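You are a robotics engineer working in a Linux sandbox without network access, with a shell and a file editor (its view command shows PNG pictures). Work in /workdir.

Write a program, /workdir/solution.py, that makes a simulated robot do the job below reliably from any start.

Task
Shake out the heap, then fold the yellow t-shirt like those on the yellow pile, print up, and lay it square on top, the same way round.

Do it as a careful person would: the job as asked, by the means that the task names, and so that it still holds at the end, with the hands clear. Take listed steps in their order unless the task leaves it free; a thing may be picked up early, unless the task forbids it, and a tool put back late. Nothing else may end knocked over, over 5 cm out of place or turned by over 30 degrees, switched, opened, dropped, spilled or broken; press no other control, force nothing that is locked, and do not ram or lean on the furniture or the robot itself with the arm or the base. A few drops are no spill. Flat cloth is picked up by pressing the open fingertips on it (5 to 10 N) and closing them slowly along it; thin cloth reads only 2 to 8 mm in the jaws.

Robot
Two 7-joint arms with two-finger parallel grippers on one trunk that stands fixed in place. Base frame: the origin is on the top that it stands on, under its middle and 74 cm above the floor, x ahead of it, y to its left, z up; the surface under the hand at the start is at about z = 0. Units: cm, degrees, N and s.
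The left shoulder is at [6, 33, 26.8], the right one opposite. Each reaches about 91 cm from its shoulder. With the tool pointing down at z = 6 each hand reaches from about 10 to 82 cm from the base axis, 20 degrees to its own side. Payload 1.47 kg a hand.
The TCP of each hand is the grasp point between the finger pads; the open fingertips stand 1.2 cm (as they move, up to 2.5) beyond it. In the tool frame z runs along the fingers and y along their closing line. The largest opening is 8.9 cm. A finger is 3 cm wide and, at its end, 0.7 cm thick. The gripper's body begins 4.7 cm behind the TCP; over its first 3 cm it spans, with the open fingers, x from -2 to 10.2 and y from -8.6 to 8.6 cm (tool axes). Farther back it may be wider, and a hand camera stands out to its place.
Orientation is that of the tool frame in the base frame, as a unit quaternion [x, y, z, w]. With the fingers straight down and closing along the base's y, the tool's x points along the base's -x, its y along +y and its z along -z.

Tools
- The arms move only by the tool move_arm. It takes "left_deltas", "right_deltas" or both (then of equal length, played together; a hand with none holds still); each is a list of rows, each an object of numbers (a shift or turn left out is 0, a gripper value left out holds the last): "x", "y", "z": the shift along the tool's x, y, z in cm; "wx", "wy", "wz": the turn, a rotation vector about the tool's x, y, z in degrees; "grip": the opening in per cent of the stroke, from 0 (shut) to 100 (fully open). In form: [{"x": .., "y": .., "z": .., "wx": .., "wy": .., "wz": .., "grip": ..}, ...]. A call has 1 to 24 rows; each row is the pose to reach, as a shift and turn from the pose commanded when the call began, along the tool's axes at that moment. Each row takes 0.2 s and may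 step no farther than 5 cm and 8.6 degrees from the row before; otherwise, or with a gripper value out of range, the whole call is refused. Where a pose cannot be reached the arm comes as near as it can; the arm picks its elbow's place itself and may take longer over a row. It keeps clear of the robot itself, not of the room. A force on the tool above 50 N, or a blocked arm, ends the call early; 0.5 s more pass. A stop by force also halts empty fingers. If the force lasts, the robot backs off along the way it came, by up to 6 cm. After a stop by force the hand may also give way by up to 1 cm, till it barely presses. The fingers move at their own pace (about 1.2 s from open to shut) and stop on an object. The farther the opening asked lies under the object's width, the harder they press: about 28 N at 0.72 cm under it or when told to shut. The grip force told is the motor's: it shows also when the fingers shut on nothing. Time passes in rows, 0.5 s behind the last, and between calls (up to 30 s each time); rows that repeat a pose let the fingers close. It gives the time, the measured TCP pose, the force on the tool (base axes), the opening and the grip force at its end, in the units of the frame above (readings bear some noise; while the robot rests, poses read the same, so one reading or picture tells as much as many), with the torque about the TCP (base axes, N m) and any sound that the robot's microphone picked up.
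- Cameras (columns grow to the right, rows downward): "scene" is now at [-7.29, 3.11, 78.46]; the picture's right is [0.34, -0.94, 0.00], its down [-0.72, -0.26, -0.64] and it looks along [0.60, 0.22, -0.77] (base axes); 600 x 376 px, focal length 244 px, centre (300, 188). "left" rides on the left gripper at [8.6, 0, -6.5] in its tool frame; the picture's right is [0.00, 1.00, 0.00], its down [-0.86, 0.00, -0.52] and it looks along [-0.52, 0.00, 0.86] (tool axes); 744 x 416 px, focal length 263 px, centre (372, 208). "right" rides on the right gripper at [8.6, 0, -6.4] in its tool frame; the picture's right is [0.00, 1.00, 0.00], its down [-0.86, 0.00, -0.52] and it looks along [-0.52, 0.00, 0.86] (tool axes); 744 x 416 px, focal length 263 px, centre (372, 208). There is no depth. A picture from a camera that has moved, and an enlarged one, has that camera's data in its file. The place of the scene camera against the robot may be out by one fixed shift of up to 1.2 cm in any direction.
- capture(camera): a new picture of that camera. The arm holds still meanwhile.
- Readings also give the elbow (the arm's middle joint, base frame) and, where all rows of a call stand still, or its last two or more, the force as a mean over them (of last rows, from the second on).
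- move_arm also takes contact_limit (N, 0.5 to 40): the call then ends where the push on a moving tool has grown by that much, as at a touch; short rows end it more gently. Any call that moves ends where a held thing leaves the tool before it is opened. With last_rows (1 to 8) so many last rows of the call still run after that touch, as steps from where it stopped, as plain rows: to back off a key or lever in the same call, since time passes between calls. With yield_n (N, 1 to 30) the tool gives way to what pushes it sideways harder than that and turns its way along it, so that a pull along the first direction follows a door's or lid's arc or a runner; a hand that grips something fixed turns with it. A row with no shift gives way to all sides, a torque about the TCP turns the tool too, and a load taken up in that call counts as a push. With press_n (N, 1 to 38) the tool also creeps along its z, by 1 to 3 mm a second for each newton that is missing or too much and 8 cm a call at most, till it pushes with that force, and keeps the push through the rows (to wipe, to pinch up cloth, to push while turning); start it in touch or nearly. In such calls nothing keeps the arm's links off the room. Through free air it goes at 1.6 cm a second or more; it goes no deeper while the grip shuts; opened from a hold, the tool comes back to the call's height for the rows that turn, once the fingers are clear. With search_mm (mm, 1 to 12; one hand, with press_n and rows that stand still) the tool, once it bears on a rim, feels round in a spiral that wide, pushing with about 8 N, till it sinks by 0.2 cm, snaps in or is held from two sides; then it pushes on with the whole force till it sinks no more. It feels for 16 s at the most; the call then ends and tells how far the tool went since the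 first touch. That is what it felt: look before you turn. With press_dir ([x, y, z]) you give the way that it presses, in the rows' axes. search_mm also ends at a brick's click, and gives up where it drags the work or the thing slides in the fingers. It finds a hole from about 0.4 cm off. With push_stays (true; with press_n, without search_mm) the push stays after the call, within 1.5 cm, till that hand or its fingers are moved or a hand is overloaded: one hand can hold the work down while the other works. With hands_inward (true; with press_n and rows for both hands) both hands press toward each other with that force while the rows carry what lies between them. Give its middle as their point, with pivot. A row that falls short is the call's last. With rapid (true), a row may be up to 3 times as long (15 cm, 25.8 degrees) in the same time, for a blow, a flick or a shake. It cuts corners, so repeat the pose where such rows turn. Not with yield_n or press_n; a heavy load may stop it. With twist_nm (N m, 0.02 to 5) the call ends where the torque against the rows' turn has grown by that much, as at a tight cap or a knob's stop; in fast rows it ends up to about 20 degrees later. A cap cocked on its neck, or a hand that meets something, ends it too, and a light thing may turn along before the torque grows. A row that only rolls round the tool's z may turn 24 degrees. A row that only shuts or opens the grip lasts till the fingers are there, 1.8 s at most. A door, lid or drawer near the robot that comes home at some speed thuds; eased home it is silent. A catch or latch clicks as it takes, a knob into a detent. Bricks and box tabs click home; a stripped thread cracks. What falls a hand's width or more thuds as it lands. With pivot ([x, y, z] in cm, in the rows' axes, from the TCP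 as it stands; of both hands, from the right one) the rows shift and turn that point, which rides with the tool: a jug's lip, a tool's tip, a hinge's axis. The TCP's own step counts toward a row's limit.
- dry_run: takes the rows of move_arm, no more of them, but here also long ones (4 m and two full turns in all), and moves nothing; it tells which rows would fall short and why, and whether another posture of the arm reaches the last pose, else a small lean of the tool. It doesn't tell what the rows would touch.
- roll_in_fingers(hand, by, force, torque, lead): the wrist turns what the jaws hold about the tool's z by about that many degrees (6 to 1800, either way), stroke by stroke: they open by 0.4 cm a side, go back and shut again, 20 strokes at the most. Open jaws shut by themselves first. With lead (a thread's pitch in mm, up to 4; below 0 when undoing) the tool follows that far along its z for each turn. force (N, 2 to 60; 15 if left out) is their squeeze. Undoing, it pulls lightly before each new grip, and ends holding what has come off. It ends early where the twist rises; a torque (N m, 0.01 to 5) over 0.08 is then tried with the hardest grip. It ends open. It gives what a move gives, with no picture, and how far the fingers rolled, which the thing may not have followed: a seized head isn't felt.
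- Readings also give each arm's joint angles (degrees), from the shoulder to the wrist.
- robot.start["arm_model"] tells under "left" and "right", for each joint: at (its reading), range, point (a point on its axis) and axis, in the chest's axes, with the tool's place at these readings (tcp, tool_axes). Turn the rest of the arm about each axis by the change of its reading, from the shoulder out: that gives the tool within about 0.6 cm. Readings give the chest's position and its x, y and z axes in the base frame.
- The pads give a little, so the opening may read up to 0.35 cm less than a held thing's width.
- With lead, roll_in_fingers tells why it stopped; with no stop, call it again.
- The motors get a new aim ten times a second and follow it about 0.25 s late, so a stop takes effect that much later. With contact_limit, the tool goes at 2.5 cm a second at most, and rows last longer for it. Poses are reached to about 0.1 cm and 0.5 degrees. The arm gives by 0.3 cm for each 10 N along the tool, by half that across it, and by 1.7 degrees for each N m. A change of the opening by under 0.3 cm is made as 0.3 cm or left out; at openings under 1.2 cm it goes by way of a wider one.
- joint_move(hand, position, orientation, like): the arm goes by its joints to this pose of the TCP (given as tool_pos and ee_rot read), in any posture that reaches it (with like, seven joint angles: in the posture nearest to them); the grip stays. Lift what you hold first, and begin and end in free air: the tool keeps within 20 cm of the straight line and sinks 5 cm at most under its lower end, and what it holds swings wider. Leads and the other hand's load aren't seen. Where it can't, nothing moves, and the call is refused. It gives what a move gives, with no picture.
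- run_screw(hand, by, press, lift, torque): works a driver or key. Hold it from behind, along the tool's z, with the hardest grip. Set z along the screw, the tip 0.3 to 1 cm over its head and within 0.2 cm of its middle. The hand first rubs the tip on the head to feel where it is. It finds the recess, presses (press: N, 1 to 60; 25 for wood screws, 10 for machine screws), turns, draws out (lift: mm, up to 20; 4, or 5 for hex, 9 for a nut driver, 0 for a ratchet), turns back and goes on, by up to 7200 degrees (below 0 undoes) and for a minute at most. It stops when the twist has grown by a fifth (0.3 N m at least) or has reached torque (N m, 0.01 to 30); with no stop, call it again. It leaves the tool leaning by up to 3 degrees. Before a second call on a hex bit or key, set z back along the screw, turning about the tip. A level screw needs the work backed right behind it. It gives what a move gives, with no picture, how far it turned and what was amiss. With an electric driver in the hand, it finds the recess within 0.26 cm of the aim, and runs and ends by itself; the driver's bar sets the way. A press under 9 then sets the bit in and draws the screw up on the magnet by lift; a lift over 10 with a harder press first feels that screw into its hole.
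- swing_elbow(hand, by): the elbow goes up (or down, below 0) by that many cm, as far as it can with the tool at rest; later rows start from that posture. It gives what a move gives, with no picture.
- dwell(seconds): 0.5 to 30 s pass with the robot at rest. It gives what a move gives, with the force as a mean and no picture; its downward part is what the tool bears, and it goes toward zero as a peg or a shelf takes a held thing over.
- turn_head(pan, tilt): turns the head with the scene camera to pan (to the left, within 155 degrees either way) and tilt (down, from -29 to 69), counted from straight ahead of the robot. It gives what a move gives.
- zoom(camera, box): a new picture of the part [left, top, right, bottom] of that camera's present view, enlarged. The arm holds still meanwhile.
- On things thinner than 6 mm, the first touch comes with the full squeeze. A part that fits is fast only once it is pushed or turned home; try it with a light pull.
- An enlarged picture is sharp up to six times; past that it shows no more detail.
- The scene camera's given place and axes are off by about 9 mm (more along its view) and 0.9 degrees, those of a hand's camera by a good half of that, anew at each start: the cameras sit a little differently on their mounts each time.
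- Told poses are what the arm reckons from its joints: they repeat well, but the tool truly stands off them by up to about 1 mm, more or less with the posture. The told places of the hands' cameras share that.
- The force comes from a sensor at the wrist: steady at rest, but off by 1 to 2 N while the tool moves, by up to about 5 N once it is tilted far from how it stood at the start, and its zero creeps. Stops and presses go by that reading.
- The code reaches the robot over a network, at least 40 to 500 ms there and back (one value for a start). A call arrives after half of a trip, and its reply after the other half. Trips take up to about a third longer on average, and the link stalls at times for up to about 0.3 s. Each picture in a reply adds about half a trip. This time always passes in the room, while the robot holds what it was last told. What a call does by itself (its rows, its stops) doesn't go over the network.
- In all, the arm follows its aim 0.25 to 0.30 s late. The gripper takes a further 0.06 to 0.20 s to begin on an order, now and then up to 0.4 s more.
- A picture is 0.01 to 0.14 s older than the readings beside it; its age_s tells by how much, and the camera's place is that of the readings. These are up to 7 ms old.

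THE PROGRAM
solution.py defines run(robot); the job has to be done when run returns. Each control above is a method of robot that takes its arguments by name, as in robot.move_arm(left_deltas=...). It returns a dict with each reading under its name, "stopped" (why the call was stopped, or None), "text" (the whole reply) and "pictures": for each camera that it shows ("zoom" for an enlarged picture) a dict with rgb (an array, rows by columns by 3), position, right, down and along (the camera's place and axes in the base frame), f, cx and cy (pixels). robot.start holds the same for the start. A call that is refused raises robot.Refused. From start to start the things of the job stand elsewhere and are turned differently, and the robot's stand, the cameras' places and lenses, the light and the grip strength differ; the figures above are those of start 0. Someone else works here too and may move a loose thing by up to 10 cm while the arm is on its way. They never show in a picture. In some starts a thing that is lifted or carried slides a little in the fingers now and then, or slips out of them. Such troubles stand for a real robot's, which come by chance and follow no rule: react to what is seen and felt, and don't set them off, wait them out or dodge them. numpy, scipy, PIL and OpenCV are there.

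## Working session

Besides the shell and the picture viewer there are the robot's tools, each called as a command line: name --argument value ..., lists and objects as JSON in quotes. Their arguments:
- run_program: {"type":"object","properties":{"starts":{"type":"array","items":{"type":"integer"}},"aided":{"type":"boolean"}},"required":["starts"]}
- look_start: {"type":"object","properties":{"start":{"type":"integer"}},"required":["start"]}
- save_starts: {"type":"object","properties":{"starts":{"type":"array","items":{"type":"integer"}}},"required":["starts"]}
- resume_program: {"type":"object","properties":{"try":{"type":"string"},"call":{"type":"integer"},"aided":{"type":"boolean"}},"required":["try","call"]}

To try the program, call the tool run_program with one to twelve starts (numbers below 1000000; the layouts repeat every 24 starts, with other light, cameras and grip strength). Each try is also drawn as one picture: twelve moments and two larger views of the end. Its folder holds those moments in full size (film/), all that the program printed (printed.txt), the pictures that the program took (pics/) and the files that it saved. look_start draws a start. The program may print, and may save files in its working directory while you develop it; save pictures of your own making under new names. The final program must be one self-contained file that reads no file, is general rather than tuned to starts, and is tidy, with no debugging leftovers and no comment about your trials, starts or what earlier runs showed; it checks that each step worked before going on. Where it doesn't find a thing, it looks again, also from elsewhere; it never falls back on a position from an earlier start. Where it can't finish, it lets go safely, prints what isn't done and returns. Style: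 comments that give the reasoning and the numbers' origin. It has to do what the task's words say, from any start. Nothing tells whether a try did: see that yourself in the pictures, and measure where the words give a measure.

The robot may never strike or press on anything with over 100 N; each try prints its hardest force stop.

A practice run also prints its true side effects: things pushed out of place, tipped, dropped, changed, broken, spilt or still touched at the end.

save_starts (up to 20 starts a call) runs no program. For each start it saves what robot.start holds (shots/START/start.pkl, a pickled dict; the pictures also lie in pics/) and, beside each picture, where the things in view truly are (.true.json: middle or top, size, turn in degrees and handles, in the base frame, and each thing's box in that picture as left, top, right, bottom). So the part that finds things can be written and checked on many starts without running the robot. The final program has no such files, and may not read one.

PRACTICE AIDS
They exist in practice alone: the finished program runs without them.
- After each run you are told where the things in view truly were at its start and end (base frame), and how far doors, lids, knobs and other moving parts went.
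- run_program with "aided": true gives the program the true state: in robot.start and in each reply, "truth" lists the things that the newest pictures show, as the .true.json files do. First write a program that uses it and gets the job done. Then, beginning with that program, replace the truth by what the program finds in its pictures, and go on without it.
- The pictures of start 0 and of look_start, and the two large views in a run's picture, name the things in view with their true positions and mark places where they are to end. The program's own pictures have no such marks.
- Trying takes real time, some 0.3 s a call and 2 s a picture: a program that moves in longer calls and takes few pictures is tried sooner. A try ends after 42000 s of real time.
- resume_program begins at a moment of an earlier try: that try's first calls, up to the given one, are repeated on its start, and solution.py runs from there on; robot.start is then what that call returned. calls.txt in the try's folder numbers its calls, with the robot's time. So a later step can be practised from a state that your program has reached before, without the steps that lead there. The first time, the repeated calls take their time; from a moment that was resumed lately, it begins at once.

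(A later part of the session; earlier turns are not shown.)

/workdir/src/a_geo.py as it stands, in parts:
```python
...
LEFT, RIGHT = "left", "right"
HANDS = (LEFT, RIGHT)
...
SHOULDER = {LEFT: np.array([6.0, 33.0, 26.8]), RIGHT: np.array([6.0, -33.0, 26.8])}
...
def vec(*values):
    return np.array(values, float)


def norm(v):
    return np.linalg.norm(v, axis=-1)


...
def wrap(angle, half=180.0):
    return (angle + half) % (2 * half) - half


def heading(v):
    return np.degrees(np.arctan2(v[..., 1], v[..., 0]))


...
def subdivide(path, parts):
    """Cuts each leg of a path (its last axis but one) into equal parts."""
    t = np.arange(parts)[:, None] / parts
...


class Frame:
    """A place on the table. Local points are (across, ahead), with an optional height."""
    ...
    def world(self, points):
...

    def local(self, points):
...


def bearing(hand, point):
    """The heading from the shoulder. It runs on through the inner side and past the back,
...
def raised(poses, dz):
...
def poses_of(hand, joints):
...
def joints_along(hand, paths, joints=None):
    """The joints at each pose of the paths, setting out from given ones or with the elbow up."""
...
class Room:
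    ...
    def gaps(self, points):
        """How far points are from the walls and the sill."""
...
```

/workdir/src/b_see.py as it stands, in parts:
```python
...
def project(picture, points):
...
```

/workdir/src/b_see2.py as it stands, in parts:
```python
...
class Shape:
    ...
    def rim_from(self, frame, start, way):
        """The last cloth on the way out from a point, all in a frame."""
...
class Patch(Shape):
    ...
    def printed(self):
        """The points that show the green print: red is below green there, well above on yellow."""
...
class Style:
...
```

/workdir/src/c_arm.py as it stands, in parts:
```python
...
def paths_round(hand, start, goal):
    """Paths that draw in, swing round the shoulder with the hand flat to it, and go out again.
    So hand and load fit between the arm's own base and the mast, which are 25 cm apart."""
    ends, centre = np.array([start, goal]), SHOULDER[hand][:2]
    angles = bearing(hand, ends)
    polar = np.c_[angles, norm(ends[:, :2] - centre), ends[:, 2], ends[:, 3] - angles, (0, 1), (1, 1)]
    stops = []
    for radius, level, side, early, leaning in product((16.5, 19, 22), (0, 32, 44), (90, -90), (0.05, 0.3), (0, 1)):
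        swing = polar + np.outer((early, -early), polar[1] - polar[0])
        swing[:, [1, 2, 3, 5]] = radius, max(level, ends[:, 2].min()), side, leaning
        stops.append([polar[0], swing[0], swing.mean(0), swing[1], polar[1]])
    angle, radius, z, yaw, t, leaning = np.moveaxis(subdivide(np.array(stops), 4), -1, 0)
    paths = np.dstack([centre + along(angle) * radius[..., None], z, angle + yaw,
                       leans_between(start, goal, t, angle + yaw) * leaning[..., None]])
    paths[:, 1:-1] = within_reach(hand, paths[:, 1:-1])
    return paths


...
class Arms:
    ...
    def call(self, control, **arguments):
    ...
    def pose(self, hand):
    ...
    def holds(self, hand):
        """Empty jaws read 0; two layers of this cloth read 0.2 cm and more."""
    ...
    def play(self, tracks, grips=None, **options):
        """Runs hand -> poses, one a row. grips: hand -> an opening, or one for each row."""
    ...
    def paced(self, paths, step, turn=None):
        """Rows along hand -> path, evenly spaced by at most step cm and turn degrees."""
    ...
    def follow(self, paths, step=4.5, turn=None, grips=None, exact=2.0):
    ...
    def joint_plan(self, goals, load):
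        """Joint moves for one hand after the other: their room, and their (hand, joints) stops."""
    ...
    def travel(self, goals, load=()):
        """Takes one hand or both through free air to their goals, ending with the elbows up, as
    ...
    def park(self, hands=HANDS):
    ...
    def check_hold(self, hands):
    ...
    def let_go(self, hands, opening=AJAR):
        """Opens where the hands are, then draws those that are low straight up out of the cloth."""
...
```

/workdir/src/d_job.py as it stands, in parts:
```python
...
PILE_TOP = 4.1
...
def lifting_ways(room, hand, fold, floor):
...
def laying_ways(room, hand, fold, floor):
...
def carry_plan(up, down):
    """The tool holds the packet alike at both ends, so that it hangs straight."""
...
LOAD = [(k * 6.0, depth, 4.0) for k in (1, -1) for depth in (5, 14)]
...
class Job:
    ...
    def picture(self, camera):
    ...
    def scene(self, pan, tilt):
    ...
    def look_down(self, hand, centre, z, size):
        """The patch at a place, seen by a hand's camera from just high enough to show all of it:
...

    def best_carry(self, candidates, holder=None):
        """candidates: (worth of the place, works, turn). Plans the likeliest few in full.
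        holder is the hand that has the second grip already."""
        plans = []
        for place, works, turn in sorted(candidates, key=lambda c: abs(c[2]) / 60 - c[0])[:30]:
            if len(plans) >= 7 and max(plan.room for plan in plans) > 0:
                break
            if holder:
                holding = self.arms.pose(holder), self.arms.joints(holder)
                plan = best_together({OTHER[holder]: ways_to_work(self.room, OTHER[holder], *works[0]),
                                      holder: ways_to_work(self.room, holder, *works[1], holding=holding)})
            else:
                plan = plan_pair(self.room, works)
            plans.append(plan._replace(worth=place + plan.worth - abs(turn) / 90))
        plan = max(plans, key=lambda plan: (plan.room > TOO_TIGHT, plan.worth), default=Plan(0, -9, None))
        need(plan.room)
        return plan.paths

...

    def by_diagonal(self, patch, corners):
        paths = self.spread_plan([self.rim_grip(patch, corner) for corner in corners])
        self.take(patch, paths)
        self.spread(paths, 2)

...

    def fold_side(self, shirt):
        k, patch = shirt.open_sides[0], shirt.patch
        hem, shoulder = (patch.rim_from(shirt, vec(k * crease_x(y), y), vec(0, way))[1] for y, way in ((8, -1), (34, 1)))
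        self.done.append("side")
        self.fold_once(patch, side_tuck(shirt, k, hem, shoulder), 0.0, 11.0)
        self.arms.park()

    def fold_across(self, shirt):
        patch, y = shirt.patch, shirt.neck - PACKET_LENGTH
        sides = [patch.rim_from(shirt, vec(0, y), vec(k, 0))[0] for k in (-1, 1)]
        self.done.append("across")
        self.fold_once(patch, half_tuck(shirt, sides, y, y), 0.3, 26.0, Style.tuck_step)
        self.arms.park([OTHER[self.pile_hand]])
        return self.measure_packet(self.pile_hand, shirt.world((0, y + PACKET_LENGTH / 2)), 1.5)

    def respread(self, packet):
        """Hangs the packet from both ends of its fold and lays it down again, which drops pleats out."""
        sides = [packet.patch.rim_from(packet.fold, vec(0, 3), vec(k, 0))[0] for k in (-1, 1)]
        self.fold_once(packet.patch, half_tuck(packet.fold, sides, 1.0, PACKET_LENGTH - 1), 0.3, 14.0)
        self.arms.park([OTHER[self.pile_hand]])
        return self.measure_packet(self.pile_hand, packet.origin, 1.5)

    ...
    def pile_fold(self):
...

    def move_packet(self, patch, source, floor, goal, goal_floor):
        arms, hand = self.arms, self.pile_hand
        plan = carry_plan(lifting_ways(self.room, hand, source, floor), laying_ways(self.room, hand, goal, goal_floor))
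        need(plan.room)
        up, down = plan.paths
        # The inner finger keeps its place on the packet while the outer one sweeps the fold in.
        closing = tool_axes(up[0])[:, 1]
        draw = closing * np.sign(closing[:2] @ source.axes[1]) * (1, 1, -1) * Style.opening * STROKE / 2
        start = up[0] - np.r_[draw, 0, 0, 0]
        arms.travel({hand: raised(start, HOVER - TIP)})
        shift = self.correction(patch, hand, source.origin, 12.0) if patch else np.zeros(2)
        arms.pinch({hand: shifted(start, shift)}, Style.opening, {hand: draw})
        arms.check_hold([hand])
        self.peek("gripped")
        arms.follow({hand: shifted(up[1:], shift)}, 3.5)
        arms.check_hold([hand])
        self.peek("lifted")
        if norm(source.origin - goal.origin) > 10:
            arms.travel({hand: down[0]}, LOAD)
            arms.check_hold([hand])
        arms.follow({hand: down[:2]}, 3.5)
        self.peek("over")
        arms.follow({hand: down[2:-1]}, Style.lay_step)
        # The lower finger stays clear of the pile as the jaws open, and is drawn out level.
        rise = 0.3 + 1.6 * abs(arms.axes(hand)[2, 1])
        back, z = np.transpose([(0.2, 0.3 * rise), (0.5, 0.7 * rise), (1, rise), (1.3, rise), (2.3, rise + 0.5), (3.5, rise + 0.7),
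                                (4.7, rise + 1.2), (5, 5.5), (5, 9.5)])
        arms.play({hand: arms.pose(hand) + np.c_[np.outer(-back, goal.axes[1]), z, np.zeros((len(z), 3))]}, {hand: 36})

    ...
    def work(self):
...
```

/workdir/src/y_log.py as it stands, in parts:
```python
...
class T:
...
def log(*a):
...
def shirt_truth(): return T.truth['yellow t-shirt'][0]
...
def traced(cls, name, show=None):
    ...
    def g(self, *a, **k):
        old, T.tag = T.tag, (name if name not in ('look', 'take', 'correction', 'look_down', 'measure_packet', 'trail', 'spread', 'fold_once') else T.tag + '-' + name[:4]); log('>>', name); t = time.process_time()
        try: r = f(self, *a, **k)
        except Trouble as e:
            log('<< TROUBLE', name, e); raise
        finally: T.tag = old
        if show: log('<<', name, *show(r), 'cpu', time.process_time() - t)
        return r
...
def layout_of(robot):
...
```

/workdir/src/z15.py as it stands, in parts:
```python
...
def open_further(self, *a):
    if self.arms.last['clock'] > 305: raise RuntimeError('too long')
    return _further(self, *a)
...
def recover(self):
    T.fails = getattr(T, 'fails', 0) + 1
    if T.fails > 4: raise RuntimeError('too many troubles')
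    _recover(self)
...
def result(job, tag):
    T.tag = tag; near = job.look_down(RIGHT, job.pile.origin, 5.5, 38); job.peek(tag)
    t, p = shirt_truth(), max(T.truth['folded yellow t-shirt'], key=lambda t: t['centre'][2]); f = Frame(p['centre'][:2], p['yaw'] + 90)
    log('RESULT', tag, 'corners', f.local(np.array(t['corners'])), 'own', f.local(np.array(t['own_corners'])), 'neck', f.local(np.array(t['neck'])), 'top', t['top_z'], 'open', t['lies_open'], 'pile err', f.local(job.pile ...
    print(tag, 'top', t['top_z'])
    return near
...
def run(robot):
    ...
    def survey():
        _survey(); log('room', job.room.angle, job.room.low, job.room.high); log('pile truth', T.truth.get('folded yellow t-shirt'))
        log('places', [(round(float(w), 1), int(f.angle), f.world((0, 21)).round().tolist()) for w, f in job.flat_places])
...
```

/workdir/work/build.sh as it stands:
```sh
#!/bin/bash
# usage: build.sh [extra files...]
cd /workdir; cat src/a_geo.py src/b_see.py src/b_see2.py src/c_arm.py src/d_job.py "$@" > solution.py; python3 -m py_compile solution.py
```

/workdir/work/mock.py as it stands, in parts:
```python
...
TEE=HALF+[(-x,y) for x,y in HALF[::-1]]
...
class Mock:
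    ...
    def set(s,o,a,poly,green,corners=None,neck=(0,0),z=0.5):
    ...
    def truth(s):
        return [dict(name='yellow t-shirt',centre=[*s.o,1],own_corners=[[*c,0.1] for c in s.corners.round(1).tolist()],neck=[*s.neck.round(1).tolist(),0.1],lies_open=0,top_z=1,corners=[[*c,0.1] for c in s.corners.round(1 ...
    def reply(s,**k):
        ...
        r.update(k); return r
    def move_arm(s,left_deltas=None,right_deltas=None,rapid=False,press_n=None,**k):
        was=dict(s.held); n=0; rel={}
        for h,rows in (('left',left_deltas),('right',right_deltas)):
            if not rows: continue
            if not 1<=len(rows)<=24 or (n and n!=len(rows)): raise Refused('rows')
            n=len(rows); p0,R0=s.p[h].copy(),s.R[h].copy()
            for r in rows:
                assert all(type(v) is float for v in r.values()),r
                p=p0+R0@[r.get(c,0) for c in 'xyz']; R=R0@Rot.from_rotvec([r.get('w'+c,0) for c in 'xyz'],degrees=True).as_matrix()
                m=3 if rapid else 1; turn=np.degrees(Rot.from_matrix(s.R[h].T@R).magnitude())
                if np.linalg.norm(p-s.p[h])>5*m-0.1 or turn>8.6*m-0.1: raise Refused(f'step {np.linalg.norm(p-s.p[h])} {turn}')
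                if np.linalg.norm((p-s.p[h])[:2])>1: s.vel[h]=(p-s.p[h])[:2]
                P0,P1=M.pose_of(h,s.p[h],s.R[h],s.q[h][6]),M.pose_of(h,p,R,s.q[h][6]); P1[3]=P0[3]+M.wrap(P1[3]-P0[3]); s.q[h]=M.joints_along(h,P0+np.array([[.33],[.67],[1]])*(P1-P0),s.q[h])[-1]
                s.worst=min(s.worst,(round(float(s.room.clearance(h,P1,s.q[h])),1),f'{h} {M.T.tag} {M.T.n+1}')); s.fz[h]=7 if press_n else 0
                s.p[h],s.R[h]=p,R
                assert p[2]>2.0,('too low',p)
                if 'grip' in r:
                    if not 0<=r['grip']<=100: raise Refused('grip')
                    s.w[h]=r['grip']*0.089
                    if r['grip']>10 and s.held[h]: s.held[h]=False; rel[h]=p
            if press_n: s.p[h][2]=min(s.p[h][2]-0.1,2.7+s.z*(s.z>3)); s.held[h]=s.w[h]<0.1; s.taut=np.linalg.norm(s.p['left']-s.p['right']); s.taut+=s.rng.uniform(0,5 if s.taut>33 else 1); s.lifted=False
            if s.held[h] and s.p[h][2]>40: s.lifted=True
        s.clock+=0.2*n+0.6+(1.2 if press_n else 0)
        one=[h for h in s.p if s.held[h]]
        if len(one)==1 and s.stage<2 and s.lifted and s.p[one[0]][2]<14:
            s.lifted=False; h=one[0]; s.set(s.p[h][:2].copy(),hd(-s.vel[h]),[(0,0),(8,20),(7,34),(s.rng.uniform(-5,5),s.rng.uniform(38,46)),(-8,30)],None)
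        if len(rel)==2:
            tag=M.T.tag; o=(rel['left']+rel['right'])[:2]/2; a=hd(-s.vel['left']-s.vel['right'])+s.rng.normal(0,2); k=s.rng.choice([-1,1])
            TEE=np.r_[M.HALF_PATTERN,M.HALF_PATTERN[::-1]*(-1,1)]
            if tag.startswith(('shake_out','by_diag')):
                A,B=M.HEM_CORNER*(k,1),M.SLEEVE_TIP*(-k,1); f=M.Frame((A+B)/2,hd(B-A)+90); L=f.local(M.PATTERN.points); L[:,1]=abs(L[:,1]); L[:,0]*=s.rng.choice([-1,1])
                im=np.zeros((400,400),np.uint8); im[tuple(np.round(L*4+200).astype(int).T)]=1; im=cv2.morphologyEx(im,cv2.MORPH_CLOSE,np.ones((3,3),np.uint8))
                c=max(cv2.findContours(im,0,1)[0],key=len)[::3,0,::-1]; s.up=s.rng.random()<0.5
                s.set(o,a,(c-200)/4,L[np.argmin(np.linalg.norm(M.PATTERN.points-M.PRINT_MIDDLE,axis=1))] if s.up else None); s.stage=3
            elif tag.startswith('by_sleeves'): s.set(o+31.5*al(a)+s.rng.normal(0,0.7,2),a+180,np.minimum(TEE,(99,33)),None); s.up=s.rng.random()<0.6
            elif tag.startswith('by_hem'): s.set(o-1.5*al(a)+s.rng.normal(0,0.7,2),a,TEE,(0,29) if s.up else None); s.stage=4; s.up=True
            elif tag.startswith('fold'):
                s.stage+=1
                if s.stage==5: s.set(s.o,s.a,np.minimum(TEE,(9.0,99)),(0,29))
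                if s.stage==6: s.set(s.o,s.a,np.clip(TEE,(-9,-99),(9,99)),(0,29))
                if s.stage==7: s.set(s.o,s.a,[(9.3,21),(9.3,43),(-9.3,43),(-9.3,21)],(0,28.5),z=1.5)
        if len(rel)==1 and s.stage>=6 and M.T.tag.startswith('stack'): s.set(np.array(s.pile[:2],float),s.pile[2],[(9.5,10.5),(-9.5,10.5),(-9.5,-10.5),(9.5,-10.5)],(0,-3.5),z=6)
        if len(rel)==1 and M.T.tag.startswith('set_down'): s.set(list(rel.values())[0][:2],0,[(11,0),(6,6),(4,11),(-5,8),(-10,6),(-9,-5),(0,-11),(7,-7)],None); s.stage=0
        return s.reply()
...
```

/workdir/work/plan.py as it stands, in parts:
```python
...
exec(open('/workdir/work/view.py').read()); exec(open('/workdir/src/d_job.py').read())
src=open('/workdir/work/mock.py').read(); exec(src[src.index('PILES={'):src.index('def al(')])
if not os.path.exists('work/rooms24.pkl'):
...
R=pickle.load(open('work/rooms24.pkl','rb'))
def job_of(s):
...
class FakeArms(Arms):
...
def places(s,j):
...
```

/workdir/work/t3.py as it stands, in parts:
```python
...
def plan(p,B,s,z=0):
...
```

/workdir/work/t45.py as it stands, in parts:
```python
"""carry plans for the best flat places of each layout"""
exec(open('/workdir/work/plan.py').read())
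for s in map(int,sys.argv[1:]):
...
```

```bash
cd /workdir; cat > work/t46.py <<'E'
exec(open('/workdir/work/plan.py').read())
for s,ang in ((1,75),(1,30),(9,15),(9,-120),(3,-75)):
    j=job_of(s); down=laying_ways(j.room,RIGHT,j.pile_fold(),PILE_TOP)
    f=[f for w,f in places(s,j) if f.angle==ang][0]
    p=carry_plan(lifting_ways(j.room,RIGHT,Frame(f.world((0,21)),f.angle),0.0),down)
    up,dn=p.paths; A=FakeArms(j.room); A.q[RIGHT]=joints_along(RIGHT,subdivide(up,3))[-1]; A.pose=lambda h: poses_of(h,A.q[h])
    clear,moves=A.joint_plan({RIGHT:dn[0]},LOAD)
    Q=subdivide(np.array([A.q[RIGHT]]+[m[1] for m in moves]),2); P=poses_of(RIGHT,Q); print(s,ang,round(clear,1))
    for q,p in zip(Q,P): b=bearing(RIGHT,p); print(f'   bear {b:4.0f} r {norm(p[:2]-SHOULDER[RIGHT][:2]):3.0f} z {p[2]:3.0f} side {p[3]-b:4.0f} lean {norm(p[4:]):3.0f} dir {wrap(heading(p[4:])-b):4.0f}',q.round().astype(int))
E
python3 work/t46.py
```

```text
1 75 3.3
   bear   61 r  62 z  29 side  -71 lean  51 dir   27 [ 26   6  33 118  62  23  16]
   bear   64 r  45 z  41 side  -44 lean  48 dir   49 [ 35 -24   7 124  52  70   8]
   bear   77 r  17 z  48 side  -27 lean  55 dir   67 [ 45 -53 -18 129  41 116   0]
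   bear  135 r  18 z  52 side  -29 lean  50 dir   67 [ 78 -44  -6 116  48 131  -6]
   bear  189 r  19 z  56 side  -25 lean  50 dir   75 [111 -35   7 102  54 146 -12]
   bear  187 r  30 z  44 side   -1 lean  52 dir   99 [133 -17  15 108  44 125 -26]
   bear  203 r  36 z  29 side   13 lean  51 dir  111 [156   1  23 114  34 103 -40]
1 30 3.3
   bear   44 r  61 z  29 side   72 lean  51 dir  -27 [ 77   4 -31 120 -64  23 -15]
   bear   37 r  44 z  37 side  -10 lean  28 dir  -54 [ 71 -19 -18 118 -34  74  35]
   bear   52 r  15 z  44 side  -76 lean  18 dir -169 [ 66 -42  -4 115  -4 125  84]
   bear  142 r  16 z  37 side -109 lean  29 dir  153 [108 -40  13 125  11 122  87]
   bear  220 r  18 z  29 side -135 lean  42 dir  125 [151 -37  31 135  26 119  89]
   bear  212 r  27 z  29 side -152 lean  43 dir  102 [154 -26  23 133  36 106 111]
   bear  203 r  35 z  29 side -176 lean  51 dir   85 [156 -15  16 131  47  93 133]
9 15 3.0
   bear   45 r  64 z  29 side   55 lean  51 dir  -43 [ 78  14 -26 107 -55  40  -8]
   bear   56 r  41 z  36 side  -15 lean  24 dir  -67 [ 79 -20  -8 118 -27  79  35]
   bear   97 r  12 z  38 side  -90 lean  17 dir -168 [ 80 -53  10 130   2 119  79]
   bear  140 r  16 z  32 side -106 lean  32 dir  157 [108 -38  15 133  10 117  85]
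   bear  183 r  17 z  27 side -122 lean  50 dir  136 [136 -23  20 137  19 115  90]
   bear  196 r  22 z  27 side -146 lean  49 dir  113 [146 -24  15 138  29 109 107]
   bear  204 r  26 z  29 side -168 lean  51 dir   94 [156 -25  10 139  39 104 124]
9 -120 3.1
   bear   42 r  36 z  29 side  -72 lean  50 dir -162 [ 51  17  -2  90 -10 121  77]
   bear   47 r  25 z  37 side  -76 lean  36 dir -168 [ 51 -14   1 108  -5 121  79]
   bear   57 r  14 z  38 side  -84 lean  23 dir -175 [ 52 -45   4 126   0 120  82]
   bear  133 r  15 z  37 side -103 lean  26 dir  171 [106 -42  14 127   6 120  86]
   bear  205 r  17 z  35 side -117 lean  30 dir  159 [160 -39  24 127  12 120  90]
   bear  205 r  18 z  32 side -137 lean  43 dir  126 [157 -31  16 132  22 118 103]
   bear  204 r  20 z  30 side -160 lean  59 dir  105 [153 -23   9 138  33 116 116]
   bear  204 r  23 z  29 side -162 lean  54 dir  106 [155 -21  12 135  34 112 121]
   bear  205 r  27 z  29 side -164 lean  50 dir  106 [156 -18  15 132  34 107 126]
3 -75 3.2
   bear   35 r  35 z  29 side  -25 lean  51 dir -123 [ 63   5  -7 108 -29 109  46]
   bear   42 r  25 z  37 side  -56 lean  32 dir -146 [ 63 -20  -6 114 -13 117  68]
   bear   58 r  13 z  42 side  -88 lean  20 dir  165 [ 62 -46  -5 120   2 125  90]
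   bear  123 r  16 z  36 side  -87 lean  34 dir -163 [104 -36  19 126  -2 120  80]
   bear  179 r  17 z  29 side  -71 lean  53 dir -151 [146 -26  43 131  -6 116  70]
   bear  201 r  21 z  27 side -115 lean  44 dir  154 [151 -19  34 129  14 112  93]
   bear  211 r  29 z  29 side -151 lean  51 dir  110 [156 -13  24 127  34 108 116]
```

```bash
cd /workdir; python3 - <<'E'
f='src/c_arm.py'; s=open(f).read()
a="""    for radius, level, side, early, leaning in product((16.5, 19, 22), (0, 32, 44), (90, -90), (0.05, 0.3), (0, 1)):
"""
b="""    flat = product((16.5, 19, 22), (0, 32, 44), (90, -90), (0.05, 0.3), (0, 1))
    high = product((16.5, 20, 25), (52,), (-140, -40, 0, 40, 140), (0.05, 0.3), (1,))
    for radius, level, side, early, leaning in (*flat, *high):
"""
assert a in s; s=s.replace(a,b)
a="""    So hand and load fit between the arm's own base and the mast, which are 25 cm apart.\"\"\""""
b="""    So hand and load fit between the arm's own base and the mast, which are 25 cm apart.
    Higher than the base there is room for other turns of the hand.\"\"\""""
assert a in s; s=s.replace(a,b); open(f,'w').write(s)
E
export OMP_NUM_THREADS=1; (python3 work/t45.py 1 3 4 6 8 9 > /tmp/a1 2>&1 & python3 work/t45.py 10 12 14 15 21 23 > /tmp/a2 2>&1; wait); cat /tmp/a1 /tmp/a2 | cut -c1-12,62-140
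cat > src/z16.py <<'E'
for n in ('survey', 'look', 'take', 'shake_out', 'trail', 'spread', 'fold_once', 'fold_side', 'fold_across', 'move_packet', 'respread', 'recover', 'look_down', 'by_hem', 'by_sleeves', 'by_diagonal', 'fetch', 'set_down'): traced(Job, n)
traced(Job, 'best_carry', lambda r: [r[LEFT][[0, -1]], r[RIGHT][[0, -1]]])
traced(Job, 'measure_packet', lambda p: [p.origin, float(p.angle), p.width, p.length, round(p.fill, 3), 'print', p.local(np.median(p.patch.printed(), 0)), 'widths', np.ptp(p.sides, axis=1), 'top', shirt_truth()['top_z']])
traced(Arms, 'joint_plan', lambda r: [float(r[0]), len(r[1])])
_foldable = Job.foldable
def foldable(self, s):
    r = _foldable(self, s)
    if s.misfit < 0.95 or r: log('   FACE', s.origin, float(s.angle), 'mis', round(s.misfit, 2), 'open', s.open_sides, 'neck', s.neck, 'gap', s.gaps.max(), s.flaw, r, *[np.array([s.patch.rim_from(s, vec(0, y), vec(k, 0))[0] for y in (3, 12, 21, 30, 38)]) for k in (-1, 1)])
    return r
Job.foldable = foldable
def hours(): return (time.time() - T.t0) / 3600 if not hasattr(T.job.arms.robot, 'swings') else T.job.arms.last['clock'] / 150
_further, _shake_out, _recover = Job.open_further, Job.shake_out, Job.recover
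def open_further(self, *a):
    if hours() > 2.7: raise RuntimeError('too long')
    return _further(self, *a)
def shake_out(self, *a):
    if hours() > 2.3: raise RuntimeError('too long')
    return _shake_out(self, *a)
def recover(self):
    T.fails = getattr(T, 'fails', 0) + 1
    if T.fails > 5: raise RuntimeError('too many troubles')
    _recover(self)
Job.open_further, Job.shake_out, Job.recover = open_further, shake_out, recover
def peek(self, tag):
    old, T.tag = T.tag, tag
    try:
        p = self.arms.pose(RIGHT); self.picture(RIGHT)
        if tag == 'gripped': return
        pan = float(np.clip(np.round(heading(p[:2]) / 20) * 20, -150, 150))
        pic = self.scene(*((pan, 58) if abs(pan) > 30 else (0, 58)))
        c = project(pic, p[:3] - (0, 0, 11))
        box = np.clip(np.r_[c - (100, 63), c + (100, 63)], 0, (600, 376, 600, 376)).astype(int)
        if box[2] - box[0] > 30 and box[3] - box[1] > 30: self.arms.call('zoom', camera='scene', box=box.tolist())
    finally: T.tag = old
Job.peek = peek
def result(job):
    T.tag = 'end'; job.look_down(RIGHT, job.pile.origin, 5.5, 38)
    t, p = shirt_truth(), max(T.truth['folded yellow t-shirt'], key=lambda t: t['centre'][2]); f = Frame(p['centre'][:2], p['yaw'] + 90)
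    log('RESULT corners', f.local(np.array(t['corners'])), 'own', f.local(np.array(t['own_corners'])), 'neck', f.local(np.array(t['neck'])), 'top', t['top_z'], 'pile err', f.local(job.pile.origin), float(wrap(job.pile.angle - f.angle)))
    return round(t['top_z'] - 4.1, 1)
GRIPS = dict(flat=(0, 50, 3.2), eight=(8, 60, 3.8), slant=(22, 60, 3.5), scoop=(42, 70, 3.6), deep=(6, 80, 5.5), small=(6, 40, 2.3))
CARRIES = dict(L0=(0, 0), L45=(45, 45), L65=(65, 65), late=(0, 55), L80=(80, 80))
LAYS = dict(slow=(0.7, 2.5), fast=(0.7, 4.5), low=(0.55, 3.5))
PLANS = {  # layout: crease, tuck step, first experiments
    0:  ((8.6, 7.6), 3.0, 'P eight L45 slow,B,T scoop L45 slow,T flat L65 low,T small late slow'),
    5:  ((8.3, 8.3), 4.6, 'P scoop L45 slow,B,T eight L65 fast,T deep L45 slow,T slant late slow'),
    17: ((9.2, 7.2), 3.0, 'P slant L65 slow,B,T flat L45 slow,T eight late low,T scoop L80 slow'),
    1:  ((8.6, 7.6), 8.0, 'P eight L65 slow,B,T slant L45 fast,T small L65 slow,T deep L65 slow'),
    4:  ((8.0, 7.6), 3.0, 'P flat late slow,B,T scoop L65 slow,T eight L45 low,T slant L80 slow'),
    12: ((8.6, 7.6), 4.6, 'P slant L45 low,B,T eight L80 slow,T scoop late fast,T flat L45 slow'),
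    13: ((8.0, 7.6), 8.0, 'T eight L45 slow,T scoop L65 slow,T flat L0 slow,P eight L65 slow,B'),
    20: ((8.6, 7.6), 3.0, 'T scoop L45 slow,T eight late slow,T deep L65 slow,P flat L45 slow,B'),
    22: ((8.3, 8.3), 3.0, 'T flat L65 slow,T slant L45 low,T small L45 slow,P slant L65 fast,B'),
    3:  ((9.2, 7.2), 4.6, 'T slant L65 slow,T deep L45 fast,T eight L0 slow,P scoop L45 slow,B'),
    8:  ((8.6, 7.6), 3.0, 'T small L45 slow,T eight L80 slow,T scoop L45 low,P eight L45 slow,B'),
    15: ((8.0, 7.2), 3.0, 'T eight late slow,T flat L45 fast,T slant L65 slow,P deep L65 slow,B'),
}
def stack(job, packet):
    steps, random, home, out = T.plan.split(','), np.random.default_rng(T.layout), packet.fold, []
    def look(fn, *a):
        try: return fn(*a)
        except Trouble as e:
            log('no packet', e); raise RuntimeError('packet lost')
    try:
        for k in range(14):
            if hours() > 3.55: break
            step = steps[k].split() if k < len(steps) else ['T', *(random.choice(list(d)) for d in (GRIPS, CARRIES, LAYS))]
            if step[0] == 'B': step = ['B', 'flat', 'L65', 'slow']
            (Style.grip_lean, Style.opening, Style.bite), (Style.up_lean, Style.lean), (Style.low, Style.lay_step) = GRIPS[step[1]], CARRIES[step[2]], LAYS[step[3]]
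            log('EXPERIMENT', k, *step)
            try:
                if step[0] == 'P':
                    home = packet.fold; job.move_packet(packet.patch, packet.fold, 0.0, job.pile_fold(), PILE_TOP)
                    out.append(f'P{result(job)}'); continue
                if step[0] == 'B': job.move_packet(None, job.pile_fold(), PILE_TOP, home, 0.0)
                else: job.move_packet(packet.patch, packet.fold, 0.0, home, 0.0)
            except Trouble as e:
                log('experiment failed', e); out.append('X')
                if step[0] != 'T' or job.arms.pose(RIGHT)[2] > 15: raise RuntimeError(str(e))
                job.arms.let_go([RIGHT])
            T.tag = 'after'; packet = look(job.measure_packet, RIGHT, home.world((0, 11.4)), 1.5); top = shirt_truth()['top_z']; out.append(f'{step[0]}{top}')
            if top > 4.5 and hours() < 3.55:
                packet = look(job.respread, packet); out.append(f"R{shirt_truth()['top_z']}")
    finally: print(*out)
Job.stack = stack
def run(robot):
    T.layout = s = layout_of(robot); Style.crease, Style.tuck_step, T.plan = PLANS.get(s, PLANS[0])
    log('layout', s, PLANS.get(s)); T.job = job = Job(robot)
    _survey = job.survey
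    def survey():
        _survey(); log('room', job.room.angle, job.room.low, job.room.high); log('pile truth', T.truth.get('folded yellow t-shirt'))
        log('places', [(round(float(w), 1), int(f.angle), f.world((0, 21)).round().tolist()) for w, f in job.flat_places])
    job.survey = survey
    try:
        job.work(); log('DONE', job.done)
    except Exception as e:
        log(traceback.format_exc()); print('failed:', repr(e)[:100])
        try: T.tag = 'fail'; job.scene(0, 58)
        except Exception: pass
    print(*job.done); log('NEEDS', sorted(T.needs)[:6])
E
python3 - <<'E'
f='/workdir/work/mock.py'; s=open(f).read()
a=s[s.index("        if len(rel)==1 and s.stage>=6"):s.index("        if len(rel)==1 and M.T.tag.startswith('set_down')")]
b="""        if len(rel)==1 and s.stage>=6 and M.T.tag.startswith('move_packet'):
            p=list(rel.values())[0][:2]
            if np.linalg.norm(p-s.pile[:2])<18: s.home=(s.o,s.a); s.set(np.array(s.pile[:2],float),s.pile[2],[(9.5,10.5),(-9.5,10.5),(-9.5,-10.5),(9.5,-10.5)],(0,-3.5),z=6)
            elif s.z>3: s.set(*s.home,[(9.3,21),(9.3,43),(-9.3,43),(-9.3,21)],(0,28.5),z=1.5)
"""
s=s.replace(a,b).replace("lies_open=0,top_z=1,","lies_open=0,top_z=round(s.rng.uniform(3,5),1),").replace("def move_arm(s,left_deltas=None,right_deltas=None,rapid=False,press_n=None,**k):","def move_arm(s,left_deltas=None,right_deltas=None,rapid=False,press_n=None,press_dir=None):").replace("assert p[2]>2.0,('too low',p)","assert p[2]+2.5*R[2,2]>-0.9,('too low',p)").replace("s.p[h][2]=min(s.p[h][2]-0.1,2.7+s.z*(s.z>3))","s.p[h][2]=min(s.p[h][2]-0.1,2.7+s.z*(s.z>3)) if abs(s.R[h][2,1])<0.05 else s.p[h][2]-0.1")
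s=s.replace("np.minimum(TEE,(9.0,99))","np.minimum(TEE,(8.4,99))").replace("np.clip(TEE,(-9,-99),(9,99))","np.clip(TEE,(-8.4,-99),(8.4,99))")
open(f,'w').write(s)
E
work/build.sh src/y_log.py src/z16.py
```

```text
 1 ang   30  | rows -1.2 dev  0 | joint  3.3 legs 3 dev 43 minlean  12 | cpu 0.5 1.3
 1 ang   75  | rows -9.0 dev  0 | joint  3.8 legs 3 dev  2 minlean  49 | cpu 0.5 1.2
 3 ang   30  | rows -1.2 dev  0 | joint  3.1 legs 4 dev 36 minlean  20 | cpu 0.4 1.3
 3 ang  -75  | rows -1.3 dev  0 | joint  3.0 legs 4 dev  9 minlean  42 | cpu 0.4 1.2
 4 ang   30  | rows -0.9 dev  0 | joint  3.0 legs 3 dev 36 minlean  18 | cpu 0.4 1.3
 4 ang   75  | rows -1.3 dev 14 | joint  3.1 legs 3 dev  3 minlean  49 | cpu 0.4 1.2
 6 ang   30  | rows -1.4 dev  0 | joint  3.0 legs 3 dev 41 minlean  13 | cpu 0.5 1.3
 6 ang   75  | rows -9.0 dev  0 | joint  3.2 legs 3 dev  4 minlean  49 | cpu 0.5 1.2
 8 ang   15  | rows -1.0 dev  0 | joint  2.9 legs 3 dev 37 minlean  16 | cpu 0.4 1.3
 8 ang   30  | rows -1.3 dev  0 | joint  3.0 legs 3 dev 39 minlean  16 | cpu 0.4 1.2
 9 ang   15  | rows -1.3 dev  0 | joint  3.1 legs 4 dev 11 minlean  41 | cpu 0.4 1.2
 9 ang -120  | rows -1.5 dev  0 | joint  3.1 legs 4 dev 27 minlean  23 | cpu 0.4 1.2
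10 ang   30  | rows -1.3 dev 10 | joint  3.1 legs 4 dev 42 minlean  12 | cpu 0.5 1.3
10 ang   75  | rows -9.0 dev  0 | joint  3.3 legs 4 dev  3 minlean  47 | cpu 0.5 1.3
12 ang   15  | rows -1.1 dev  0 | joint  2.9 legs 3 dev 36 minlean  17 | cpu 0.5 1.3
12 ang -120  | rows -1.3 dev  0 | joint  3.0 legs 3 dev 26 minlean  25 | cpu 0.5 1.3
14 ang   15  | rows -1.2 dev  0 | joint  3.1 legs 3 dev 40 minlean  13 | cpu 0.5 1.2
14 ang -120  | rows -1.1 dev  0 | joint  3.0 legs 3 dev 24 minlean  26 | cpu 0.5 1.3
15 ang   75  | rows -9.0 dev  0 | joint  3.3 legs 3 dev  4 minlean  47 | cpu 0.5 1.3
15 ang  -75  | rows -1.4 dev  0 | joint  3.2 legs 3 dev 12 minlean  38 | cpu 0.5 1.3
21 ang   75  | rows -0.4 dev 14 | joint  3.7 legs 3 dev  2 minlean  48 | cpu 0.5 1.3
21 ang   30  | rows -1.2 dev 35 | joint  2.9 legs 3 dev 36 minlean  16 | cpu 0.5 1.3
23 ang   30  | rows -1.1 dev  0 | joint  3.1 legs 3 dev 41 minlean  12 | cpu 0.4 1.2
23 ang  -75  | rows -1.1 dev  0 | joint  3.0 legs 3 dev 31 minlean  19 | cpu 0.4 1.2
```

```bash
cd /workdir; export OMP_NUM_THREADS=1; python3 work/mock.py 0 5 17 13 20 22 > /tmp/m1.txt 2>&1 &  python3 work/mock.py 1 4 12 3 8 15 > /tmp/m2.txt 2>&1; wait; cat /tmp/m1.txt /tmp/m2.txt | grep -v "at call" | cut -c1-160 | tr '\n' '|' | sed 's/---/\n/g'
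```

```text
 0|P0.4 B3.4 T4.8 R4.4 T3.9 T3.9 T3.0 T4.4 T4.5 T4.8 R4.4 T4.2 T4.7 R4.0 T4.2 T4.8|heap sleeves hem side side across|   clock 548 cpu 34 swings 9 dev 12.4 worst (1.1, 'right move_packet 162')|
 5|P-0.6 B4.3 T3.3 T3.8 T4.8 R4.9 T3.5 T3.1 T3.4 T4.5 T4.2 T3.3 T3.4 T3.9 T4.7 R3.5|heap sleeves hem side side across|   clock 528 cpu 36 swings 19 dev 5.4 worst (-0.2, 'right fold_across-fold 123')|
 17|P0.0 B3.2 T4.9 R4.1 T4.1 T4.1 T3.8 T4.9|heap sleeves hem hem side side across|   clock 539 cpu 48 swings 33 dev 11.1 worst (-0.3, 'left by_hem-spre 179')|
 13|T4.1 T4.1 T4.5 P0.6 B4.0 T3.4 T3.6 T3.3 T3.2 T3.9 T3.7 T4.1 T3.5 T3.5|heap sleeves hem hem side side across|   clock 520 cpu 39 swings 18 dev 12.8 worst (0.3, 'right fold_side-fold-take 115')|
 20|T3.4 T3.6 T4.6 R3.4 P0.1 B4.0 T4.6 R3.4 T3.1 T4.8 R5.0 T4.7 R4.9 T4.6 R4.1 T4.5|heap sleeves hem side side across|   clock 540 cpu 36 swings 12 dev 10.3 worst (0.3, 'right by_sleeves-spre 68')|
 22|T3.4 T4.1 T4.1 P-0.6 B3.6 T4.8 R3.1 T5.0 R3.1 T4.4 T3.7 T4.8 R4.0 T3.3 T4.1 T4.2|heap sleeves hem side side across|   clock 535 cpu 41 swings 17 dev 7.0 worst (0.7, 'right move_packet 201')|
 1|P-0.9 B3.2 T4.1 T3.0 T4.0 T4.3 T4.0 T3.6 T3.8 T4.7 R4.4 T4.1|heap sleeves hem hem side side across|   clock 551 cpu 54 swings 57 dev 14.7 worst (-1.0, 'right by_sleeves-spre 87')|
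 4|P0.4 B3.5 T4.8 R4.9 T4.7 R3.9 T3.2 T3.2 T4.9 R3.1 T4.8 R3.8 T4.0 T4.2 T3.9|heap sleeves hem side side across|   clock 545 cpu 47 swings 44 dev 13.7 worst (0.6, 'left by_hem-spre 86')|
 12|P-0.8 B4.4 T4.6 R4.8 X|failed: RuntimeError('there is no room for the arms there')|heap sleeves hem hem side side across|   clock 314 cpu 30 swings 20 dev 12.6 worst (-0.3, 'right by_sleeves-spre 70')|
 3|T4.3 X|failed: RuntimeError('there is no room for the arms there')|heap sleeves hem hem side side across|   clock 252 cpu 32 swings 16 dev 12.3 worst (-0.8, 'right move_packet 174')|
 8|T4.5 T4.1 T4.7 R4.5 P0.1 B4.5 T4.6 R3.1 T4.8 R5.0 T3.6 T3.4 T3.6 T4.0 T4.9|heap sleeves hem hem side side across|   clock 546 cpu 48 swings 24 dev 16.3 worst (0.4, 'left by_hem-take 96')|
 15|T3.3 T4.8 R4.4 T4.3 P-1.1 B3.3 T3.3 T4.7 R4.6 T3.9 T3.3 T4.8 R4.8 T4.3|heap sleeves hem side side across|   clock 545 cpu 53 swings 53 dev 13.4 worst (0.6, 'left fold_side-fold-take 100')|
```

```bash
cd /workdir; for s in 12 3; do grep -B8 "experiment failed" /tmp/mock/$s/log.txt | cut -c1-170; grep "<< measure" /tmp/mock/$s/log.txt | tail -1 | cut -c1-100; done
```

```text
>> look_down
[222 t=313.6 r=30] move {'rapid': True} R 7 [51.3, 13.4, 32.3, 40.0, 7.0, 7.2] w 2.7 F [-0.0, 0.0, 0] el 1 c 3.8 j [53, 28, -11, 67, 6, 75, 3] 
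[223] pic 71 right TRUE [[17.2, 0.2, 0.1], [18.4, -0.5, 0.1], [19.7, -1.2, 0.1], [18.0, -2.7, 0.1]] [16.0, 0.9, 0.1] 0 4.8
<< measure_packet [46.8, 9.6] 15.6 18.8 22.2 1.0 print [0.0, -3.4] widths [18.6, 18.9, 18.8, 18.9, 18.9, 18.7] top 4.8 cpu 0.1
EXPERIMENT 3 T scoop late fast
>> move_packet
   need -2.0
<< TROUBLE move_packet there is no room for the arms there
experiment failed there is no room for the arms there
<< measure_packet [46.8, 9.6] 15.6 18.8 22.2 1.0 print [0.0, -3.4] widths [18.6, 18.9, 18.8, 18.9, 1
[176] pic 55 scene TRUE [[19.3, -5.7, 0.1], [20.7, -6.1, 0.1], [22.1, -6.4, 0.1], [20.9, -8.3, 0.1]] [17.9, -5.4, 0.1] 0 3.3
[177] pic 56 zoom TRUE [[19.3, -5.7, 0.1], [20.7, -6.1, 0.1], [22.1, -6.4, 0.1], [20.9, -8.3, 0.1]] [17.9, -5.4, 0.1] 0 4.2
[178 t=251.9 r=32] move  R 3 [53.4, 16.3, 22.0, 116.5, 44.0, 13.1] w 0.4 F [-0.0, 0.0, 0] el 7 c 4.2 j [85, 28, -41, 106, -29, 16, -37] 
[179] pic 57 right TRUE [[19.3, -5.7, 0.1], [20.7, -6.1, 0.1], [22.1, -6.4, 0.1], [20.9, -8.3, 0.1]] [17.9, -5.4, 0.1] 0 4.8
[180] pic 58 scene TRUE [[19.3, -5.7, 0.1], [20.7, -6.1, 0.1], [22.1, -6.4, 0.1], [20.9, -8.3, 0.1]] [17.9, -5.4, 0.1] 0 3.3
[181] pic 59 zoom TRUE [[19.3, -5.7, 0.1], [20.7, -6.1, 0.1], [22.1, -6.4, 0.1], [20.9, -8.3, 0.1]] [17.9, -5.4, 0.1] 0 4.2
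   need -1.2
<< TROUBLE move_packet there is no room for the arms there
experiment failed there is no room for the arms there
<< measure_packet [45.3, 11.1] 30.6 18.8 22.2 1.0 print [0.1, -3.5] widths [18.5, 18.8, 18.7, 18.8, 
```

```bash
cd /workdir; python3 - <<'E'
def sub(f,a,b):
    s=open(f).read(); assert s.count(a)==1,(f,a); open(f,'w').write(s.replace(a,b))
sub('src/d_job.py',"""        if norm(source.origin - goal.origin) > 10:
            arms.travel({hand: down[0]}, LOAD)
            arms.check_hold([hand])
        arms.follow({hand: down[:2]}, 3.5)
""","""        arms.travel({hand: down[0]}, LOAD)
        arms.check_hold([hand])
        arms.follow({hand: down[:2]}, 3.5)
""")
sub('src/z16.py',"""                if step[0] != 'T' or job.arms.pose(RIGHT)[2] > 15: raise RuntimeError(str(e))
                job.arms.let_go([RIGHT])
""","""                if step[0] == 'B' or (job.arms.holds(RIGHT) and job.arms.pose(RIGHT)[2] > 15): raise RuntimeError(str(e))
                job.arms.let_go([RIGHT])
                if step[0] == 'P': steps[k + 1:k + 2] = [' '.join(['P', 'eight', 'L45', 'slow']), 'B']
""")
sub('src/z16.py',"""                packet = look(job.respread, packet); out.append(f"R{shirt_truth()['top_z']}")
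""","""                try: packet = job.respread(packet); out.append(f"R{shirt_truth()['top_z']}")
                except Trouble as e:
                    log('respread failed', e); out.append('RX'); job.arms.let_go(HANDS); job.arms.park(); packet = look(job.measure_packet, RIGHT, home.world((0, 11.4)), 1.5)
""")
E
work/build.sh src/y_log.py src/z16.py; export OMP_NUM_THREADS=1; python3 work/mock.py 0 5 17 13 20 22 > /tmp/m1.txt 2>&1 &  python3 work/mock.py 1 4 12 3 8 15 > /tmp/m2.txt 2>&1; wait; cat /tmp/m1.txt /tmp/m2.txt | grep -v "at call" | cut -c1-160 | tr '\n' '|' | sed 's/---/\n/g'; grep -A24 "EXPERIMENT 0" /tmp/mock/5/log.txt | grep -v " pic " | cut -c1-170
```

```text
 0|P0.4 B3.4 T3.2 T5.0 R4.2 T4.5 T4.1 T3.7 T3.9 T3.4 T3.5 T4.3 T4.6 R4.1 T3.5|heap sleeves hem side side across|   clock 541 cpu 34 swings 10 dev 12.4 worst (1.1, 'right move_packet 162')|
 5|P-0.6 B4.3 T4.8 R4.0 T3.5 T3.4 T3.4 T4.8 R3.6 T3.5 T3.7 T4.7 R3.3 T3.0 T4.5 T3.8|heap sleeves hem side side across|   clock 536 cpu 39 swings 17 dev 5.4 worst (-0.2, 'right fold_across-fold 123')|
 17|P0.0 B3.2 T4.2 T4.6 R3.9 T3.4 T4.9 R3.3|heap sleeves hem hem side side across|   clock 541 cpu 54 swings 34 dev 11.1 worst (-0.3, 'left by_hem-spre 179')|
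 13|T4.0 T3.0 T4.6 R3.3 P-0.3 B3.4 T4.8 R3.3 T4.9 R3.3 T4.5 T4.6 R3.2 T4.7 R3.3|heap sleeves hem hem side side across|   clock 540 cpu 42 swings 21 dev 12.8 worst (0.3, 'right fold_side-fold-take 115')|
 20|T4.9 R4.2 T4.2 T3.7 P-1.1 B3.5 T3.7 T4.5 T4.4 T3.4 T4.2 T4.3 T4.1 T4.2 T4.0|heap sleeves hem side side across|   clock 523 cpu 36 swings 14 dev 10.3 worst (0.3, 'right by_sleeves-spre 68')|
 22|T4.4 T3.1 T4.1 P-0.2 B3.8 T4.4 T3.4 T4.5 T4.0 T5.0 R4.6 T3.5 T3.8 T3.9 T4.7 R3.8|heap sleeves hem side side across|   clock 544 cpu 38 swings 17 dev 7.0 worst (0.7, 'right move_packet 204')|
 1|P-0.9 B3.2 T4.0 T3.1 T3.4 T3.8 T4.3 T3.1 T4.1 T4.9 R3.2|heap sleeves hem hem side side across|   clock 536 cpu 56 swings 58 dev 14.7 worst (-1.0, 'right by_sleeves-spre 87')|
 4|P0.4 B3.5 T3.1 T4.7 R4.5 T4.4 T3.0 T4.4 T4.3 T3.5 T3.1 T4.7 R3.9 T3.2 T3.2|heap sleeves hem side side across|   clock 547 cpu 45 swings 38 dev 13.7 worst (0.6, 'left by_hem-spre 86')|
 12|P-0.8 B4.4 T4.7 R4.8 X T3.1 T3.8 X|failed: RuntimeError('there is no room for the arms there')|heap sleeves hem hem side side across|   clock 352 cpu 33 swings 20 dev 12.6 worst (-0.3, 'right by_sleeves-spre 70')|
 3|T4.4 X|failed: RuntimeError('there is no room for the arms there')|heap sleeves hem hem side side across|   clock 254 cpu 31 swings 16 dev 12.3 worst (-0.8, 'right move_packet 175')|
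 8|T4.5 T4.9 R4.7 T4.0 P-0.4 B3.5 T3.5 T3.8 T4.0 T4.0 T3.9 T4.8 R4.2 T3.4 T4.3|heap sleeves hem hem side side across|   clock 554 cpu 45 swings 25 dev 11.2 worst (0.4, 'left by_hem-take 96')|
 15|T4.2 T4.1 T3.4 P-1.0 B3.9 T3.6 T4.2 T3.0 T3.8 T3.4 T4.0 T3.3 T3.1 T4.0|heap sleeves hem side side across|   clock 548 cpu 47 swings 52 dev 13.4 worst (0.6, 'left fold_side-fold-take 100')|EXPERIMENT 0 P scoop L45 slow
>> move_packet
>> joint_plan
<< joint_plan -0.7 4 cpu 1.1
   need -0.2
[129 t=182.8 r=20] move {'rapid': True} R 8 [35.0, 4.2, 13.9, 193.9, 10.0, -40.8] w 2.7 F [-0.0, 0.0, 0] el 9 c 7.8 j [30, 41, 47, 90, -45, 104, -107] 
   realign [35.1, 3.7] [0.0, 0.0] 1.0
[131 t=184.4 r=20] move  R 4 [35.0, 4.2, 5.2, 193.9, 10.2, -40.8] w 6.2 F [-0.0, 0.0, 0] el 10 c 7.7 j [32, 49, 44, 92, -50, 96, -102] 
[132 t=186.8 r=20] move {'press_n': 7, 'press_dir': [0.001119138263537059, 0.6694525215584, 0.742854002418138]} R 3 [35.0, 4.2, 5.1, 193.9, 10.2, -40.8] w 6.2 F [-0.0, 0.
[133 t=189.8 r=20] move {'press_n': 7, 'press_dir': [0.001119138263537059, 0.6694525215584, 0.742854002418138]} R 6 [35.6, 1.9, 2.9, 193.9, 10.2, -40.8] w 0.4 F [-0.0, 0.
[135 t=192.3 r=20] move  R 9 [38.8, -11.0, 29.0, 193.9, 10.8, -43.7] w 0.4 F [-0.0, 0.0, 0] el 1 c 7.9 j [4, 6, 53, 108, -36, 102, -133] 
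[139 t=197.8 r=20] move {'rapid': True} R 23 [41.5, -57.8, 29.0, -73.9, 43.3, 12.5] w 0.4 F [-0.0, 0.0, 0] el 0 c 7.8 j [-53, -21, 0, 139, 53, 56, -7] 
[140 t=198.6 r=20] move  R 1 [41.5, -57.8, 28.0, -74.0, 43.2, 12.5] w 0.4 F [-0.0, 0.0, 0] el 0 c 7.9 j [-53, -21, 0, 140, 53, 55, -8] 
[142 t=200.1 r=20] turn {'pan': -60.0, 'tilt': 58} 
[145 t=203.2 r=21] move  R 12 [22.9, -63.2, 7.3, -73.8, 43.2, 12.5] w 0.4 F [0.0, 0.0, 0] el 0 c 3.7 j [-65, 3, -19, 148, 58, 56, -56] 
[146 t=205.6 r=21] move  R 9 [18.1, -64.6, 16.8, -73.8, 43.2, 12.5] w 3.2 F [0.0, 0.0, 0] el 2 c 2.3 j [-70, -10, -24, 144, 41, 69, -43] 
>> look_down
```

```bash
cd /workdir; python3 - <<'E'
def sub(f,a,b):
    s=open(f).read(); assert s.count(a)==1,(f,a); open(f,'w').write(s.replace(a,b))
sub('src/z16.py',"""                if step[0] == 'B' or (job.arms.holds(RIGHT) and job.arms.pose(RIGHT)[2] > 15): raise RuntimeError(str(e))
""","""                high = job.arms.holds(RIGHT) and job.arms.pose(RIGHT)[2] > 15
                if step[0] == 'B' or (high and norm(job.arms.pose(RIGHT)[:2] - T.up[-1, :2]) > 15): raise RuntimeError(str(e))
                if high: job.arms.play(job.arms.paced({RIGHT: raised(T.up[::-1], 1.0)}, 2.5))
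""")
sub('src/z16.py',"GRIPS = dict(","""_carry_plan = carry_plan
def carry_plan(*a):
    p = _carry_plan(*a); T.up = p.paths[0]; return p
GRIPS = dict(""")
E
work/build.sh src/y_log.py src/z16.py; export OMP_NUM_THREADS=1; python3 work/mock.py 3 > /tmp/m1.txt 2>&1 &  python3 work/mock.py 12 > /tmp/m2.txt 2>&1; wait; cat /tmp/m1.txt /tmp/m2.txt | grep -v "at call" | cut -c1-160; mkdir -p old/r016; cp src/* old/r016/
```

```text
--- 3
T4.4 X T3.9 X T3.7 P0.7 B4.3 T4.9 R3.5 X T4.5 T3.1 T3.0 T3.7 T3.1 X T4.6 R4.2 T4.0 T4.7 R3.8
heap sleeves hem hem side side across
   clock 539 cpu 45 swings 25 dev 12.3 worst (-0.8, 'right move_packet 175')
--- 12
P-0.8 B4.4 T4.7 R4.8 X T3.1 T3.8 X T3.7 T3.5 T4.5 X T3.3 T4.1 T4.8 R4.9 T4.3 T4.3 T3.7
heap sleeves hem hem side side across
   clock 538 cpu 45 swings 21 dev 12.6 worst (-0.3, 'right by_sleeves-spre 70')
```

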